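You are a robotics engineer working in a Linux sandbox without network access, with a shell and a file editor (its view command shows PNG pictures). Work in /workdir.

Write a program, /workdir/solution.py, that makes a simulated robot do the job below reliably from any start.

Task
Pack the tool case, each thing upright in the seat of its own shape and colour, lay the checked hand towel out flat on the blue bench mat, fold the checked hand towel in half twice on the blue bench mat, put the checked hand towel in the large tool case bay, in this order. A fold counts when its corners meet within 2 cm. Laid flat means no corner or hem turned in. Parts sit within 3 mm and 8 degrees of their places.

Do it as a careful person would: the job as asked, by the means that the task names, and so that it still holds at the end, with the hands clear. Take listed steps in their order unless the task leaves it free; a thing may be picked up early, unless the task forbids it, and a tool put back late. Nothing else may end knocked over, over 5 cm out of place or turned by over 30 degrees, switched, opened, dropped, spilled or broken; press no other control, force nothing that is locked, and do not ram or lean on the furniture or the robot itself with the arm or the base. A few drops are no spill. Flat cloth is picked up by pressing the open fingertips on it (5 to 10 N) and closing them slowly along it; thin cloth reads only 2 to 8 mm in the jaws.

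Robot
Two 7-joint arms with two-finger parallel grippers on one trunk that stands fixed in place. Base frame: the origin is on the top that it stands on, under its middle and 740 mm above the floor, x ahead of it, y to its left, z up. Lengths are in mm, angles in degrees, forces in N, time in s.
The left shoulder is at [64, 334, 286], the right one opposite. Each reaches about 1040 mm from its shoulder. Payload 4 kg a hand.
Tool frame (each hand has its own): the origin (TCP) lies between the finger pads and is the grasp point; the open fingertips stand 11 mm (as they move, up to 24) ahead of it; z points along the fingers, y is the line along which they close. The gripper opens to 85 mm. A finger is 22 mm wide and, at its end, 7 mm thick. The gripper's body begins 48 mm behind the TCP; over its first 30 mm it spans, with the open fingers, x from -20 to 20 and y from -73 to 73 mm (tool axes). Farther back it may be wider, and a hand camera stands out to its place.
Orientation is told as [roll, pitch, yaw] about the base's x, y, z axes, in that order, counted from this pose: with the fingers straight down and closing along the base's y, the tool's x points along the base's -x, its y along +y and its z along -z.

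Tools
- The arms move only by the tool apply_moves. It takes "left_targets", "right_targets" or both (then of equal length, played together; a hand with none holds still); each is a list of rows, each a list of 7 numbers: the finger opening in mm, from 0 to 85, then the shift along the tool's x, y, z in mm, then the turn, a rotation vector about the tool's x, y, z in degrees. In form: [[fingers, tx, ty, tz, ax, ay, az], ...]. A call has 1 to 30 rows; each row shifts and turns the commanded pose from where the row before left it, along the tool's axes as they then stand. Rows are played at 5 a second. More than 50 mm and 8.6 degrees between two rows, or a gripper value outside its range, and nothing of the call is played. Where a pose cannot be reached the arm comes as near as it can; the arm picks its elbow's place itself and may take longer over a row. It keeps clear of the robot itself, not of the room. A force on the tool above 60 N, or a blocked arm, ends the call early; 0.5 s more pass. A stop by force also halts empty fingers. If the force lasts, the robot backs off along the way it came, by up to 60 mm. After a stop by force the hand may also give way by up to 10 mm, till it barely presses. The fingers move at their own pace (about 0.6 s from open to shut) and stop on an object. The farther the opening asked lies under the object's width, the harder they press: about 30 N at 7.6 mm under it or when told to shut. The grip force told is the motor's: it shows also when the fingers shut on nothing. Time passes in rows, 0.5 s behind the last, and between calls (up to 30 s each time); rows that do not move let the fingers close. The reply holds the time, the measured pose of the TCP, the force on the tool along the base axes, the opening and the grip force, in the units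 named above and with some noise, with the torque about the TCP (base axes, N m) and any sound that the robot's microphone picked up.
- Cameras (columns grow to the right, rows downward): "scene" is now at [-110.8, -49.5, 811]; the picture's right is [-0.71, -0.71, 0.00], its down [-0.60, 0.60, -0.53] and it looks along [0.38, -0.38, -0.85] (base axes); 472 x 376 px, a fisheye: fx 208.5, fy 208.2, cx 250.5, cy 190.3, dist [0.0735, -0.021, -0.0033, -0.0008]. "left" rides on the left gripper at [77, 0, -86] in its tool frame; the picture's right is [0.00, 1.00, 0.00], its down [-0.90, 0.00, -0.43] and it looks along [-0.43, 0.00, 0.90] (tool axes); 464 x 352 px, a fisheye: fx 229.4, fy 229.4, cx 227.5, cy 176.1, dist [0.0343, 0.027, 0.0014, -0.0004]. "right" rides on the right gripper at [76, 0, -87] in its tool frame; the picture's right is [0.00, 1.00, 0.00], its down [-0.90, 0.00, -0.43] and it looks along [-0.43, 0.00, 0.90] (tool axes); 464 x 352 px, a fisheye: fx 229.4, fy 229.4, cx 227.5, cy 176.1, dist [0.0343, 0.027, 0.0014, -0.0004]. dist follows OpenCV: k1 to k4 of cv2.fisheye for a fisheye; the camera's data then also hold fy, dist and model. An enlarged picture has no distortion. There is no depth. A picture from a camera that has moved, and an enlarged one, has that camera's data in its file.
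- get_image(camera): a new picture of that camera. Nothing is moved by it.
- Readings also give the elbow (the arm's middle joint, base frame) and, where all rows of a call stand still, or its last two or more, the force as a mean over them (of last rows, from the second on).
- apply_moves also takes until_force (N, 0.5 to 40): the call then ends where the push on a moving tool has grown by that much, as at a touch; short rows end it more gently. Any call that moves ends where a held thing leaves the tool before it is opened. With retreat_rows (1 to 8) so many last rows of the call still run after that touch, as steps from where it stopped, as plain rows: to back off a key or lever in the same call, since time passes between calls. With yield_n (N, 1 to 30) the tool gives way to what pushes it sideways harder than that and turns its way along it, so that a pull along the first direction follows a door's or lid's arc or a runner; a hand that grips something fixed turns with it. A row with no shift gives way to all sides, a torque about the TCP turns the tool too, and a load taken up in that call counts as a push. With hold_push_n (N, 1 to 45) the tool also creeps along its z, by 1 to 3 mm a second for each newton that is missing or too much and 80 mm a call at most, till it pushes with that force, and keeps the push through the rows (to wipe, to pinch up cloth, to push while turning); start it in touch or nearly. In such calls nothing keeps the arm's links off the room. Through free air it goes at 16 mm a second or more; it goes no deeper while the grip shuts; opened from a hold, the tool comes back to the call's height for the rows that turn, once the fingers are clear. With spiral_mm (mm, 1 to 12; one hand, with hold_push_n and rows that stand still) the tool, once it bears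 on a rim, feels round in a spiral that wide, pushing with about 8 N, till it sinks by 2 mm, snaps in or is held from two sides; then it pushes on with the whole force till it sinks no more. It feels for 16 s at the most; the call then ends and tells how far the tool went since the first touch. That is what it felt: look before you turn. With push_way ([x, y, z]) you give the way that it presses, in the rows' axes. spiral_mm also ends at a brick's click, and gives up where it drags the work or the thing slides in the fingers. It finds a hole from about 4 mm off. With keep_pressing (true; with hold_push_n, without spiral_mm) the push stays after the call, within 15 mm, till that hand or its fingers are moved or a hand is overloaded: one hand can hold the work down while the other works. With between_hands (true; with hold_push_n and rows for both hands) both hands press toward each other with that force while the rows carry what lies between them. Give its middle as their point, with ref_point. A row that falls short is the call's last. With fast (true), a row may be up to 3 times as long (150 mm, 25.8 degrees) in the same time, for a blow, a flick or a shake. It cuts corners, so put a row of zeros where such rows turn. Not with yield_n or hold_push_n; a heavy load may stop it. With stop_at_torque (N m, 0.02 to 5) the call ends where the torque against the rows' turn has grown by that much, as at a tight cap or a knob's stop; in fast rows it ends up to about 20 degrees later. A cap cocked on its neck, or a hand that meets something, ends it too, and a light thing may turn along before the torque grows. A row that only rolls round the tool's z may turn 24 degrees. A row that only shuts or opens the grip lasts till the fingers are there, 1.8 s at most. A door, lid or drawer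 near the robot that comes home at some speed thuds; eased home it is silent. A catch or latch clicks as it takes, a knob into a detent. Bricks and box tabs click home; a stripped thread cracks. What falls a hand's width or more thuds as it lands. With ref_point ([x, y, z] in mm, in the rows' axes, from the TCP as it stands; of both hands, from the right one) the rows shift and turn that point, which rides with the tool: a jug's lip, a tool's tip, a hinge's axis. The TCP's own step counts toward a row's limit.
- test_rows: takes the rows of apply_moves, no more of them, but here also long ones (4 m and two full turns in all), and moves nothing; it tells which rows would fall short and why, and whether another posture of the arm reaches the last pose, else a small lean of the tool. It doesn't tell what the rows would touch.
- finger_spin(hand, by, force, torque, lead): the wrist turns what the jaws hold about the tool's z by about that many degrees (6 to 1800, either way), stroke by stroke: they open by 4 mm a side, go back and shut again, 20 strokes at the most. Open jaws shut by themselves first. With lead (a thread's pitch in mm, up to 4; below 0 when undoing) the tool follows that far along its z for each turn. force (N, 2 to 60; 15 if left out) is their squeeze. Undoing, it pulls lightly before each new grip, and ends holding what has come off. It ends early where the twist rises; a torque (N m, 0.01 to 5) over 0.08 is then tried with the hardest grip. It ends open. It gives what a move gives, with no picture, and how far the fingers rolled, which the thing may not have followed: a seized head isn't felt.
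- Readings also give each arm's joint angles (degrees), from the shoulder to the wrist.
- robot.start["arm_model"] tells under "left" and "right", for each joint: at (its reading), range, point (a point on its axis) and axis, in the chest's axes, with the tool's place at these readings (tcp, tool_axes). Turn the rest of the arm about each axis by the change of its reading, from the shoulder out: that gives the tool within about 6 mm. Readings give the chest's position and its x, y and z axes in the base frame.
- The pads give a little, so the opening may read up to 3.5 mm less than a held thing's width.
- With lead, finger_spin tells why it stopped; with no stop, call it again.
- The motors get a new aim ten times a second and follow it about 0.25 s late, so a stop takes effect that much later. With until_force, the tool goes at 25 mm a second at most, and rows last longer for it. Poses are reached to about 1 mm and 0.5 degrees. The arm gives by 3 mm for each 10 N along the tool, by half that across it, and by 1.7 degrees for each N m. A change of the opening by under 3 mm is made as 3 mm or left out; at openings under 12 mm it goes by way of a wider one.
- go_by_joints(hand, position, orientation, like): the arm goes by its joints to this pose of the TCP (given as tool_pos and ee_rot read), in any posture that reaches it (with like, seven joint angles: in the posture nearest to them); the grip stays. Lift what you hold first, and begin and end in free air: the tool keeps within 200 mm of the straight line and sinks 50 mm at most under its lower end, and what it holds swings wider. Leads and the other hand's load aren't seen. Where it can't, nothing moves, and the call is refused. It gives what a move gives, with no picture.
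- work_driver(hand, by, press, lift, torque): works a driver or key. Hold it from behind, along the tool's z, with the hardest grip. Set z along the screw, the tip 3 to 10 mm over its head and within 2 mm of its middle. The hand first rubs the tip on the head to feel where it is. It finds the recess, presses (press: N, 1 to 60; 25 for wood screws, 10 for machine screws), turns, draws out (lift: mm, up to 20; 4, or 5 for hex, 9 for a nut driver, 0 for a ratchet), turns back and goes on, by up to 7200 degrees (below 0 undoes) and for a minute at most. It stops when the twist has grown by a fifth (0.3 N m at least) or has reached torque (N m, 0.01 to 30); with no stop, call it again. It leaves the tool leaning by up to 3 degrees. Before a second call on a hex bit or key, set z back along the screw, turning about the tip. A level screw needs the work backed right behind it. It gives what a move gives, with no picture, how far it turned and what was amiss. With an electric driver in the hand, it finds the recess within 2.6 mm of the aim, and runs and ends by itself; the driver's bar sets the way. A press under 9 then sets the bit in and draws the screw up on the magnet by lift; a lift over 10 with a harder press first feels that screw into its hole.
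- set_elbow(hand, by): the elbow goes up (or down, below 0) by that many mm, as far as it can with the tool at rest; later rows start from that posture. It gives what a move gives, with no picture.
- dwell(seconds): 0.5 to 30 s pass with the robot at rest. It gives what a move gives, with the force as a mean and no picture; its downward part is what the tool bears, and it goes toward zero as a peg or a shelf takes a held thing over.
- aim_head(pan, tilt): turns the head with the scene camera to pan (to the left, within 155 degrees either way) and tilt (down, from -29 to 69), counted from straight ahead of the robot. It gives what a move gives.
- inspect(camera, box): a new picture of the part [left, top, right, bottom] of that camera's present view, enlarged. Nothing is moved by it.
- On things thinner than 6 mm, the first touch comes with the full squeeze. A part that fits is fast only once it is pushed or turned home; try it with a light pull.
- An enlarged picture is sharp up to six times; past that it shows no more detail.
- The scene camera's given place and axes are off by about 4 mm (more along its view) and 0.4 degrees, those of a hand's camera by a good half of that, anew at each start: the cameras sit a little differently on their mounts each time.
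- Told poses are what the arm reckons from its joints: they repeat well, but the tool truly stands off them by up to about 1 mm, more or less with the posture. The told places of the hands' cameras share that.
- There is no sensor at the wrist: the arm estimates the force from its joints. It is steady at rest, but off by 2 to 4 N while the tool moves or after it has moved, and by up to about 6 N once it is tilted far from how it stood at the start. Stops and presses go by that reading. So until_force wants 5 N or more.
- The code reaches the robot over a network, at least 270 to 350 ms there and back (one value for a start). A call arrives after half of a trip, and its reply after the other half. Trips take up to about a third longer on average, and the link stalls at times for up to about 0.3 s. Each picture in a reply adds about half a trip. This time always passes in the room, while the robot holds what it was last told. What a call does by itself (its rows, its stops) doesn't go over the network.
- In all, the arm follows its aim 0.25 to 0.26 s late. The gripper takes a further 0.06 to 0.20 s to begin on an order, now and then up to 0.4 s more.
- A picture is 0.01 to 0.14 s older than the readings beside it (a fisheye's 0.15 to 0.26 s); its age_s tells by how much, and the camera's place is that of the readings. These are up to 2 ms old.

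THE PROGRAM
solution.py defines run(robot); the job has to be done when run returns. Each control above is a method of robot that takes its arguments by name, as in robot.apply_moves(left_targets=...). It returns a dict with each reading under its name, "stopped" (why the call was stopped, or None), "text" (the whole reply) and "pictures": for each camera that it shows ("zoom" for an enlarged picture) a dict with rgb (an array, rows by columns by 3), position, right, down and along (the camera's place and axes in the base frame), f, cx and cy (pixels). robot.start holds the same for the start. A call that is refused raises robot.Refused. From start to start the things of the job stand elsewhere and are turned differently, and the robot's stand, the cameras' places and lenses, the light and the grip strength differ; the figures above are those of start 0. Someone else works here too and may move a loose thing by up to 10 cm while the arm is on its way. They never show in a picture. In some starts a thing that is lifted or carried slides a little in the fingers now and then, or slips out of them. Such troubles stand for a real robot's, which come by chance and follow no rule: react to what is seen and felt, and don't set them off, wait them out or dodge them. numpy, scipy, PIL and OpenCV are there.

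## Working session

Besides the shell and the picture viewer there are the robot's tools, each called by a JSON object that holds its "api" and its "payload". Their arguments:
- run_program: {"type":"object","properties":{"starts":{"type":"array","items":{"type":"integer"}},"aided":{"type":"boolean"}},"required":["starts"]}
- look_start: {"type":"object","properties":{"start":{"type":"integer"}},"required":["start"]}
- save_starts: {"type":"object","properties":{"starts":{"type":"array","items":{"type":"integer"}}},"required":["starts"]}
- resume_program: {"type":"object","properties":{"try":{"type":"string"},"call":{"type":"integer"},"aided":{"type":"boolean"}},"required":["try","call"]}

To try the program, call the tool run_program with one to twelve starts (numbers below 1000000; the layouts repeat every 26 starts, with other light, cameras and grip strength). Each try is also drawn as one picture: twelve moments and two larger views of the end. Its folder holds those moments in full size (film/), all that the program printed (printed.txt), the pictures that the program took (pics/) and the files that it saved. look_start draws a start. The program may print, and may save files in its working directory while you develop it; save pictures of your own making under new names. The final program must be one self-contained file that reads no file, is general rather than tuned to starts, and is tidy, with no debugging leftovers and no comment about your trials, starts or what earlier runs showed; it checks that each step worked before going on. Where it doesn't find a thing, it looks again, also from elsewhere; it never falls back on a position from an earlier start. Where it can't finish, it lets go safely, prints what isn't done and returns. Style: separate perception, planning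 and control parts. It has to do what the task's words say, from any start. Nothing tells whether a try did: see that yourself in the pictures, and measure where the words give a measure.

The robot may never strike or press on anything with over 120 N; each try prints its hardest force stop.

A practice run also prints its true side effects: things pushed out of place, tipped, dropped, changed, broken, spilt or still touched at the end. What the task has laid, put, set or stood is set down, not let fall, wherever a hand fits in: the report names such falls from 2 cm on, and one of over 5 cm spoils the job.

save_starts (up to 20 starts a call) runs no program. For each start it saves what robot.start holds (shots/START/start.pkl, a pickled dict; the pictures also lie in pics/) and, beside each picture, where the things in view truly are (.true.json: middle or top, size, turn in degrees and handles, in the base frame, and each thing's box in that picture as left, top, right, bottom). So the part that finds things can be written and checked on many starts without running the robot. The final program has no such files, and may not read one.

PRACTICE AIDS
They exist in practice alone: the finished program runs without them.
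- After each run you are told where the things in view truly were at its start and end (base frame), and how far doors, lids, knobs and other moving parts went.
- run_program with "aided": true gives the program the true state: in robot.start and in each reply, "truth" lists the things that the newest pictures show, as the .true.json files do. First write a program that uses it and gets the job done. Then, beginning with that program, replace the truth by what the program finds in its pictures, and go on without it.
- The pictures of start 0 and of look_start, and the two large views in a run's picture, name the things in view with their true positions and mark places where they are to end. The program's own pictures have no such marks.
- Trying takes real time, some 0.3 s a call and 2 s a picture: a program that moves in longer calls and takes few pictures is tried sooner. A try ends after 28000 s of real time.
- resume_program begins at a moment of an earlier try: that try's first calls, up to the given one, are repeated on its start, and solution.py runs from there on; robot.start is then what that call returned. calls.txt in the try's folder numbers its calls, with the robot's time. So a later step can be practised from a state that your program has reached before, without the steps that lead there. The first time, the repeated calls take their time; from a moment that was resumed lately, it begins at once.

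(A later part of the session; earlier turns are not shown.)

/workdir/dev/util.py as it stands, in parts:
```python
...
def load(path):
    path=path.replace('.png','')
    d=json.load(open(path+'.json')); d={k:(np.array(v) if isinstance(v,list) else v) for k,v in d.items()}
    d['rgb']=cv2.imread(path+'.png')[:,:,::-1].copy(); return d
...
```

View /workdir/view/a.png

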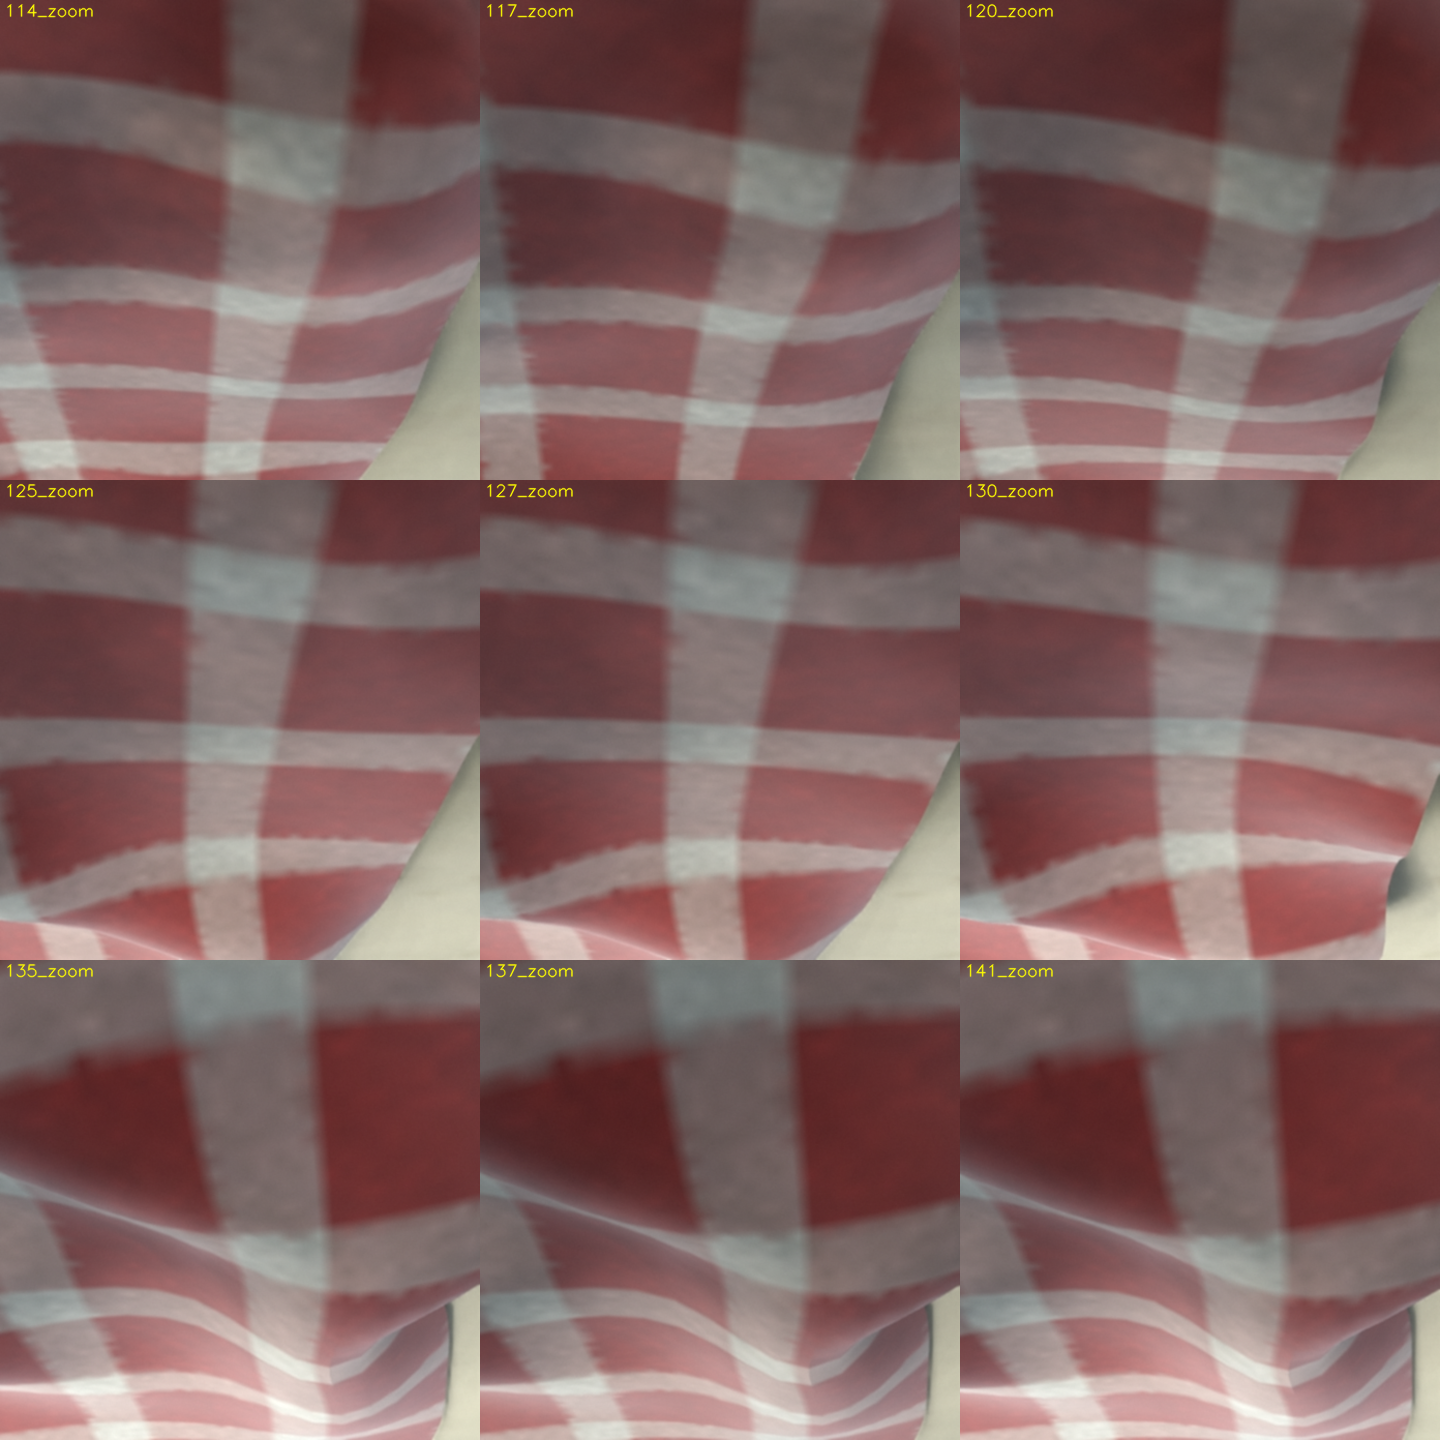

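```bash
cd /workdir; ls; ls dev; cat dev/xlib.py; cat dev/util.py; cat dev/mont.py; cat dev/mk.sh
```

```text
dev
pics
runs
shots
solution.py
start0
view
mk.sh
mont.py
oview.py
sheet.py
util.py
xlib.py
import numpy as np, time, cv2, json, pickle
from scipy.spatial.transform import Rotation as Rot
S=np.sqrt(.5)
B=np.array([[S,S,0],[-S,S,0],[0,0,1]])
R0=np.diag([-1.,1,-1])
BASE={'left':np.array([60,330,0])@B,'right':np.array([60,-330,0])@B}
def axes(q):
    return Rot.from_rotvec([q[5],-q[4],0],degrees=True).as_matrix()@Rot.from_euler('z',q[3],degrees=True).as_matrix()@R0
def Q(u,v,z,psi,lu=0,lv=0,g=85): return np.array([u,v,z,psi,lu,lv,g],float)
def f0(a): return np.round(np.array(a,float),1).tolist()
class X:
    def __init__(s,robot):
        s.r=robot; s.st=robot.start; s.cmd={}; s.t0=time.time()
        for h in ('left','right'): s.cmd[h]=s.meas(h); s.cmd[h][6]=s.st[h+'_gripper_width'] if s.st[h+'_gripper_force']<3 else 0; s.cmd[h][6]=min(85,max(0,s.cmd[h][6]))
    def pose(s,h):
        return np.array(s.st[h+'_tool_pos'])@B, B.T@Rot.from_euler('xyz',s.st[h+'_ee_rot'],degrees=True).as_matrix()@R0
    def meas(s,h):
        p,R=s.pose(h); z=R[:,2]; t=np.degrees(np.arccos(np.clip(-z[2],-1,1))); l=z[:2]/max(np.linalg.norm(z[:2]),1e-9)*t
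        M=Rot.from_rotvec([l[1],-l[0],0],degrees=True).as_matrix().T@R@R0
        psi=np.degrees(np.arctan2(M[1,0],M[0,0]))
        if h in s.cmd: ref=s.cmd[h][3]
        else:
            w=p-310*z-BASE[h]; j7=s.st[h+'_joint angles'][6]
            ref=np.degrees(np.arctan2(w[1],w[0]))+180+(j7 if h=='right' else -j7)
        psi+=360*np.round((ref-psi)/360)
        return np.array([*p,psi,*l,s.st[h+'_gripper_width']])
    def force(s,h): return np.array(s.st[h+'_contact_force'])@B
    def rows(s,paths,step=45,turn=8,frm='meas'):
        n=len(next(iter(paths.values()))); cur={h:s.cmd[h].copy() for h in paths}; seq={h:[] for h in paths}
        steps=step if isinstance(step,(list,tuple)) else [step]*n
        for i in range(n):
            k=1
            for h in paths:
                d=paths[h][i]-cur[h]
                k=max(k,np.ceil(np.linalg.norm(d[:3])/steps[i]-1e-6),np.ceil((abs(d[3])+np.linalg.norm(d[4:6]))/turn))
            for h in paths:
                for j in range(1,int(k)+1): seq[h].append(cur[h]+(paths[h][i]-cur[h])*j/k)
                cur[h]=paths[h][i].copy()
        return seq
    def enc(s,q0,seq):
        p,R=q0[:3],axes(q0); out=[]
        for q in seq:
            R1=axes(q); out.append([float(x) for x in [np.clip(q[6],0,85),*(R.T@(q[:3]-p)),*Rot.from_matrix(R.T@R1).as_rotvec(degrees=True)]]); p,R=q[:3],R1
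        return out
    def go(s,left=None,right=None,step=45,turn=8,tag='',**kw):
        paths={h:(v if isinstance(v,list) else [v]) for h,v in (('left',left),('right',right)) if v is not None}
        seq=s.rows(paths,step,turn); n=len(next(iter(seq.values())))
        for a in range(0,n,30):
            t=time.time()
            s.st=s.r.apply_moves(**{h+'_targets':s.enc(s.cmd[h],seq[h][a:a+30]) for h in seq},**kw)
            for h in seq: s.cmd[h]=seq[h][a:a+30][-1].copy()
            s.rep(tag,list(seq),t)
            if s.st['stopped'] or 'hold_push_n' in kw:
                for h in seq: g=s.cmd[h][6]; s.cmd[h]=s.meas(h); s.cmd[h][6]=g
                if s.st['stopped']: break
    def test(s,left=None,right=None):
        paths={h:(v if isinstance(v,list) else [v]) for h,v in (('left',left),('right',right)) if v is not None}
        seq=s.rows(paths,300,45)
        return s.r.test_rows(**{h+'_targets':s.enc(s.cmd[h],seq[h]) for h in seq})['text']
    def rep(s,tag,hands,t):
        extra=[l for l in s.st['text'].split('\n') if not l.startswith(('clock','left_','right_','chest','head','left joints','right joints'))]
        print(f"[{s.st['clock']:.1f} rt{time.time()-t:.1f}] {tag}",*[f"{h[0]} {f0(s.meas(h))} F{f0(s.force(h))} gf{s.st[h+'_gripper_force']} j{np.round(s.st[h+'_joint angles']).astype(int).tolist()}" for h in hands],s.st['stopped'] or '',*extra,flush=True)
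    def towel(s,r):
        for t in r.get('truth',[]):
            if t['name']=='checked hand towel':
                c=np.array(t['own_corners'])@B
                print('   towel',np.round(c).astype(int).tolist(),'mid',np.round(np.array(t['centre'])@B),'open',t['lies_open'],'top',t['top_z'],{k:v for k,v in t.items() if k not in('name','own_corners','corners','centre','lies_open','top_z','box')},flush=True); s.tw=t; s.tc=c
    def snap(s,cam='scene',box=None):
        r=s.r.inspect(camera=cam,box=box) if box else s.r.get_image(camera=cam)
        s.towel(r); return next(iter(r['pictures'].values()))
    def d(s,h,du=0,dv=0,dz=0,dpsi=0,g=None):
        q=s.cmd[h]+np.array([du,dv,dz,dpsi,0,0,0])
        if g is not None: q[6]=g
        return q
def ext(w):
    return 11+57.15*(np.sqrt(1-((w/2-5)/57.15)**2)-np.cos(np.radians(41)))*13/14
BOX=[150,110,300,260]
def pinch(x,poses,w=40,surf=3,push=7):
    kw={h:np.r_[q[:2],70,q[3:6],w] for h,q in poses.items()}
    x.go(**kw,tag='above')
    kw={h:np.r_[q[:2],surf+ext(w)+1,q[3:6],w] for h,q in poses.items()}
    x.go(**kw,step=15,tag='near')
    kw={h:[np.r_[q[:2],surf+ext(w)+1,q[3:6],g] for g in (w,w,w,w*.6,w*.3,0,0)] for h,q in poses.items()}
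    x.go(**kw,hold_push_n=push,tag='pinch')
def release(x,hands,w=45,up=80):
    x.go(**{h:[x.d(h,g=w),x.d(h,dz=up,g=w)] for h in hands},step=25,tag='release')
def pinch(x,poses,w=36,surf=3,push=7,seq=(.5,0,0)):
    x.go(**{h:np.r_[q[:2],70,q[3:6],w] for h,q in poses.items()},tag='above')
    x.go(**{h:np.r_[q[:2],surf+ext(w)+1,q[3:6],w] for h,q in poses.items()},step=15,tag='near')
    x.go(**{h:[np.r_[q[:2],surf+ext(w)+1,q[3:6],g*w] for g in (1,1,1)+tuple(seq)] for h,q in poses.items()},hold_push_n=push,tag='pinch')
def look(x):
    x.go(left=Q(100,200,300,180),right=Q(470,70,330,180)); return x.snap('right',[110,20,350,220])
def pinch(x,poses,w=36,surf=3,push=7,seq=(0,0,0)):
    x.go(**{h:np.r_[q[:2],surf+ext(w)+2,q[3:6],w] for h,q in poses.items()},step=25,tag='near')
    x.go(**{h:[np.r_[q[:2],surf+ext(w)+2,q[3:6],g*w] for g in (1,1,1,1)+tuple(seq)] for h,q in poses.items()},hold_push_n=push,tag='pinch')
def arc(p,n,W,psi,lean=25,z1=30,top=.44):
    out=[]
    for t in (.1,.25,.4,.5,.6,.75,.9,1):
        z=28+min(t*1.05,1.05*(1-t),top)*W+(z1-28)*t
        out.append(Q(*(p+n*t*W),z,psi,*(-n*lean*np.clip((t-.2)/.6,0,1)),g=0))
    return out
import json, cv2, numpy as np, pickle, glob
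S=np.sqrt(.5)
B=np.array([[S,S,0],[-S,S,0],[0,0,1]])   # columns u,v,z in base
def load(path):
    path=path.replace('.png','')
    d=json.load(open(path+'.json')); d={k:(np.array(v) if isinstance(v,list) else v) for k,v in d.items()}
    d['rgb']=cv2.imread(path+'.png')[:,:,::-1].copy(); return d
def project(p,P):
    d=np.asarray(P,float)-p['position']
    x,y,z=d@p['right'],d@p['down'],d@p['along']
    if p.get('model')=='fisheye':
        r=np.hypot(x,y)+1e-9; t=np.arctan2(r,z); k=p['dist']
        td=t*(1+k[0]*t**2+k[1]*t**4+k[2]*t**6+k[3]*t**8)
        return np.stack([p['cx']+p['f']*td*x/r,p['cy']+p['fy']*td*y/r],-1)
    z=np.where(z>1e-3,z,1e-3)
    return np.stack([p['cx']+p['f']*x/z,p['cy']+p['f']*y/z],-1)
def ortho(p,u0,u1,v0,v1,z,res=1.0):
    U,V=np.meshgrid(np.arange(u0,u1,res),np.arange(v1,v0,-res))
    P=np.stack([U,V,np.full_like(U,z,dtype=float)],-1)@B.T
    q=project(p,P).astype(np.float32)
    return cv2.remap(p['rgb'],q[...,0],q[...,1],cv2.INTER_CUBIC)
def grid(im,u0,u1,v0,v1,res,step):
    im=im.copy()
    for u in np.arange(np.ceil(u0/step)*step,u1,step):
        x=int(round((u-u0)/res)); im[::3,min(x,im.shape[1]-1)]=(0,255,255); cv2.putText(im,str(int(u)),(x+2,12),0,.4,(0,255,0),1)
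    for v in np.arange(np.ceil(v0/step)*step,v1,step):
        y=int(round((v1-v)/res)); im[min(y,im.shape[0]-1),::3]=(0,255,255); cv2.putText(im,str(int(v)),(2,y-2),0,.4,(0,255,0),1)
    return im
import sys,cv2,numpy as np
def mont(files,out,cols=3,size=600):
    ims=[]
    for f in files:
        im=cv2.imread(f) if isinstance(f,str) else f
        s=size/max(im.shape[:2]); im=cv2.resize(im,None,fx=s,fy=s,interpolation=cv2.INTER_AREA if s<1 else cv2.INTER_CUBIC)
        if isinstance(f,str): cv2.putText(im,f.split('/')[-1][:-4],(4,16),0,0.55,(0,255,255),1,cv2.LINE_AA)
        ims.append(im)
    H=max(i.shape[0] for i in ims); W=max(i.shape[1] for i in ims)
    ims=[cv2.copyMakeBorder(i,0,H-i.shape[0],0,W-i.shape[1],0) for i in ims]
    cols=min(cols,len(ims))
    while len(ims)%cols: ims.append(np.zeros_like(ims[0]))
    cv2.imwrite(out,np.vstack([np.hstack(ims[i:i+cols]) for i in range(0,len(ims),cols)]))
if __name__=='__main__':
    mont(sys.argv[3:],'/workdir/view/a.png',int(sys.argv[1]),int(sys.argv[2]))
#!/bin/bash
cat /workdir/dev/xlib.py - > /workdir/solution.py
```

View /workdir/start0/pics/000_scene.png

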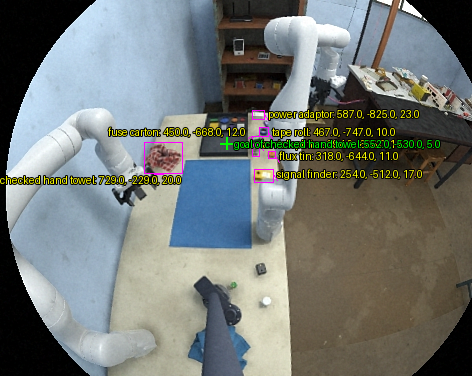

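```bash
cd /workdir; ls runs; ls runs/014_start2 runs/014_start2/pics | head -80; python3 - <<'E'
import pickle,json,numpy as np
d=pickle.load(open('runs/014_start6/data.pkl','rb'))
print(len(d[0])); 
for p,c in d[0]: print(np.round(c), p['f'])
for k,v in d[1].items(): print(k,v)
print(json.load(open('shots/6/pics/000_scene.true.json')))
E
```

```text
002_start1
004_start14
006_start0
007_start0
008_start0
009_start0
010_start0
011_start0
012_start0
013_start0
014_start13
014_start2
014_start21
014_start4
014_start5
014_start6
015_start0
runs/014_start2:
calls.txt
data.pkl
film
film.png
pics
printed.txt
solution.py

runs/014_start2/pics:
000_left.json
000_left.png
000_right.json
000_right.png
000_scene.json
000_scene.png
004_zoom.json
004_zoom.png
006_zoom.json
006_zoom.png
008_zoom.json
008_zoom.png
011_zoom.json
011_zoom.png
013_zoom.json
013_zoom.png
016_zoom.json
016_zoom.png
018_zoom.json
018_zoom.png
020_zoom.json
020_zoom.png
023_zoom.json
023_zoom.png
025_zoom.json
025_zoom.png
028_zoom.json
028_zoom.png
11
[ 560. -185.  200.  180.    0.    0.   85.] 378.9
[ 740. -185.  200.  180.    0.    0.   85.] 378.9
[ 920. -185.  200.  180.    0.    0.   85.] 378.9
[880.  15. 170. 180.   0.   0.  85.] 334.3
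[900.  90. 120. 150.   0.   0.  85.] 276.3
[ 581. -154.  100.  180.    0.    0.   85.] 682.5
[ 672. -213.  100.  180.    0.    0.   85.] 682.5
[ 749. -166.  100.  180.    0.    0.   85.] 682.5
[ 572. -223.  100.  180.    0.    0.   85.] 682.5
[ 828. -194.  100.  180.    0.    0.   85.] 682.5
[ 947. -187.  100.  180.    0.    0.   85.] 682.5
solder reel {'name': 'solder reel', 'centre': [230.0, -521.0, 15.0], 'size': [28.0, 28.0, 30.0], 'yaw': -146.0, 'tilt': 0, 'foot_top_z': [0.0, 30.0]}
signal finder {'name': 'signal finder', 'centre': [157.0, -435.0, 17.0], 'size': [82.0, 52.0, 34.0], 'yaw': 116.0, 'tilt': 0, 'foot_top_z': [0.0, 34.0]}
flux tin {'name': 'flux tin', 'centre': [323.0, -541.0, 11.0], 'size': [38.0, 38.0, 22.0], 'yaw': -148.0, 'tilt': 0, 'foot_top_z': [0.0, 22.0]}
aerial splitter {'name': 'aerial splitter', 'centre': [346.0, -647.0, 14.0], 'size': [52.0, 30.0, 28.0], 'yaw': -172.0, 'tilt': 0, 'foot_top_z': [0.0, 28.0]}
fuse carton {'name': 'fuse carton', 'centre': [433.0, -668.0, 12.0], 'size': [26.0, 46.0, 24.0], 'yaw': -70.0, 'tilt': 0, 'foot_top_z': [0.0, 24.0]}
tape roll {'name': 'tape roll', 'centre': [268.0, -584.0, 10.0], 'size': [50.0, 50.0, 19.0], 'yaw': 142.0, 'tilt': 0, 'foot_top_z': [0.0, 19.0]}
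meter battery {'name': 'meter battery', 'centre': [470.0, -744.0, 9.0], 'size': [46.0, 26.0, 17.0], 'yaw': 11.0, 'tilt': 0, 'foot_top_z': [0.0, 17.0]}
power adaptor {'name': 'power adaptor', 'centre': [559.0, -823.0, 23.0], 'size': [68.0, 40.0, 46.0], 'yaw': -30.0, 'tilt': 0, 'foot_top_z': [0.0, 46.0]}
checked hand towel {'name': 'checked hand towel', 'centre': [657.0, -214.0, 22.0], 'corners': [[711.0, -300.0, 17.0], [745.0, -190.0, 15.0], [612.0, -127.0, 19.0], [530.0, -219.0, 2.0]], 'top_z': 84.0, 'own_corners': [[667.0, -289.0, 1.0], [530.0, -219.0, 2.0], [620.0, -153.0, 10.0], [711.0, -300.0, 17.0]], 'lies_open': 0.25}
blue bench mat {'name': 'blue bench mat', 'top': [332.0, -269.0, 3.0], 'size': [456.0, 336.0], 'yaw': -45.0}
large tool case bay {'name': 'large tool case bay', 'top': [552.0, -530.0, 5.0], 'size': [172.0, 240.0], 'yaw': -45.0}
tool case {'name': 'tool case', 'centre': [605.0, -583.0, 18.0], 'size': [330.0, 250.0, 36.0], 'yaw': -45.0, 'tilt': 0, 'foot_top_z': [0.0, 36.0]}
{'time_s': 0.0, 'things': [{'name': 'solder reel', 'centre': [230.0, -521.0, 15.0], 'size': [28.0, 28.0, 30.0], 'yaw': -146.0, 'tilt': 0, 'foot_top_z': [0.0, 30.0]}, {'name': 'signal finder', 'centre': [157.0, -435.0, 17.0], 'size': [82.0, 52.0, 34.0], 'yaw': 116.0, 'tilt': 0, 'foot_top_z': [0.0, 34.0]}, {'name': 'flux tin', 'centre': [323.0, -541.0, 11.0], 'size': [38.0, 38.0, 22.0], 'yaw': -148.0, 'tilt': 0, 'foot_top_z': [0.0, 22.0], 'box': [344, 147, 354, 157]}, {'name': 'aerial splitter', 'centre': [346.0, -647.0, 14.0], 'size': [52.0, 30.0, 28.0], 'yaw': -172.0, 'tilt': 0, 'foot_top_z': [0.0, 28.0], 'box': [360, 141, 371, 153]}, {'name': 'fuse carton', 'centre': [433.0, -668.0, 12.0], 'size': [26.0, 46.0, 24.0], 'yaw': -70.0, 'tilt': 0, 'foot_top_z': [0.0, 24.0], 'box': [358, 127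, 368, 138]}, {'name': 'tape roll', 'centre': [268.0, -584.0, 10.0], 'size': [50.0, 50.0, 19.0], 'yaw': 142.0, 'tilt': 0, 'foot_top_z': [0.0, 19.0], 'box': [355, 156, 366, 168]}, {'name': 'meter battery', 'centre': [470.0, -744.0, 9.0], 'size': [46.0, 26.0, 17.0], 'yaw': 11.0, 'tilt': 0, 'foot_top_z': [0.0, 17.0]}, {'name': 'power adaptor', 'centre': [559.0, -823.0, 23.0], 'size': [68.0, 40.0, 46.0], 'yaw': -30.0, 'tilt': 0, 'foot_top_z': [0.0, 46.0], 'box': [371, 106, 381, 119]}, {'name': 'checked hand towel', 'centre': [657.0, -214.0, 22.0], 'corners': [[711.0, -300.0, 17.0], [745.0, -190.0, 15.0], [612.0, -127.0, 19.0], [530.0, -219.0, 2.0]], 'top_z': 84.0, 'own_corners': [[667.0, -289.0, 1.0], [530.0, -219.0, 2.0], [620.0, -153.0, 10.0], [711.0, -300.0, 17.0]], 'lies_open': 0.25, 'box': [253, 90, 289, 123]}, {'name': 'blue bench mat', 'top': [332.0, -269.0, 3.0], 'size': [456.0, 336.0], 'yaw': -45.0}, {'name': 'large tool case bay', 'top': [552.0, -530.0, 5.0], 'size': [172.0, 240.0], 'yaw': -45.0}, {'name': 'tool case', 'centre': [605.0, -583.0, 18.0], 'size': [330.0, 250.0, 36.0], 'yaw': -45.0, 'tilt': 0, 'foot_top_z': [0.0, 36.0], 'box': [301, 77, 373, 142]}]}
```

```bash
cd /workdir; python3 dev/mont.py 4 464 runs/014_start6/pics/0*_zoom.png; cp view/a.png view/b.png; python3 dev/mont.py 4 464 runs/014_start2/pics/0*_zoom.png
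```

```text
(no output)
```

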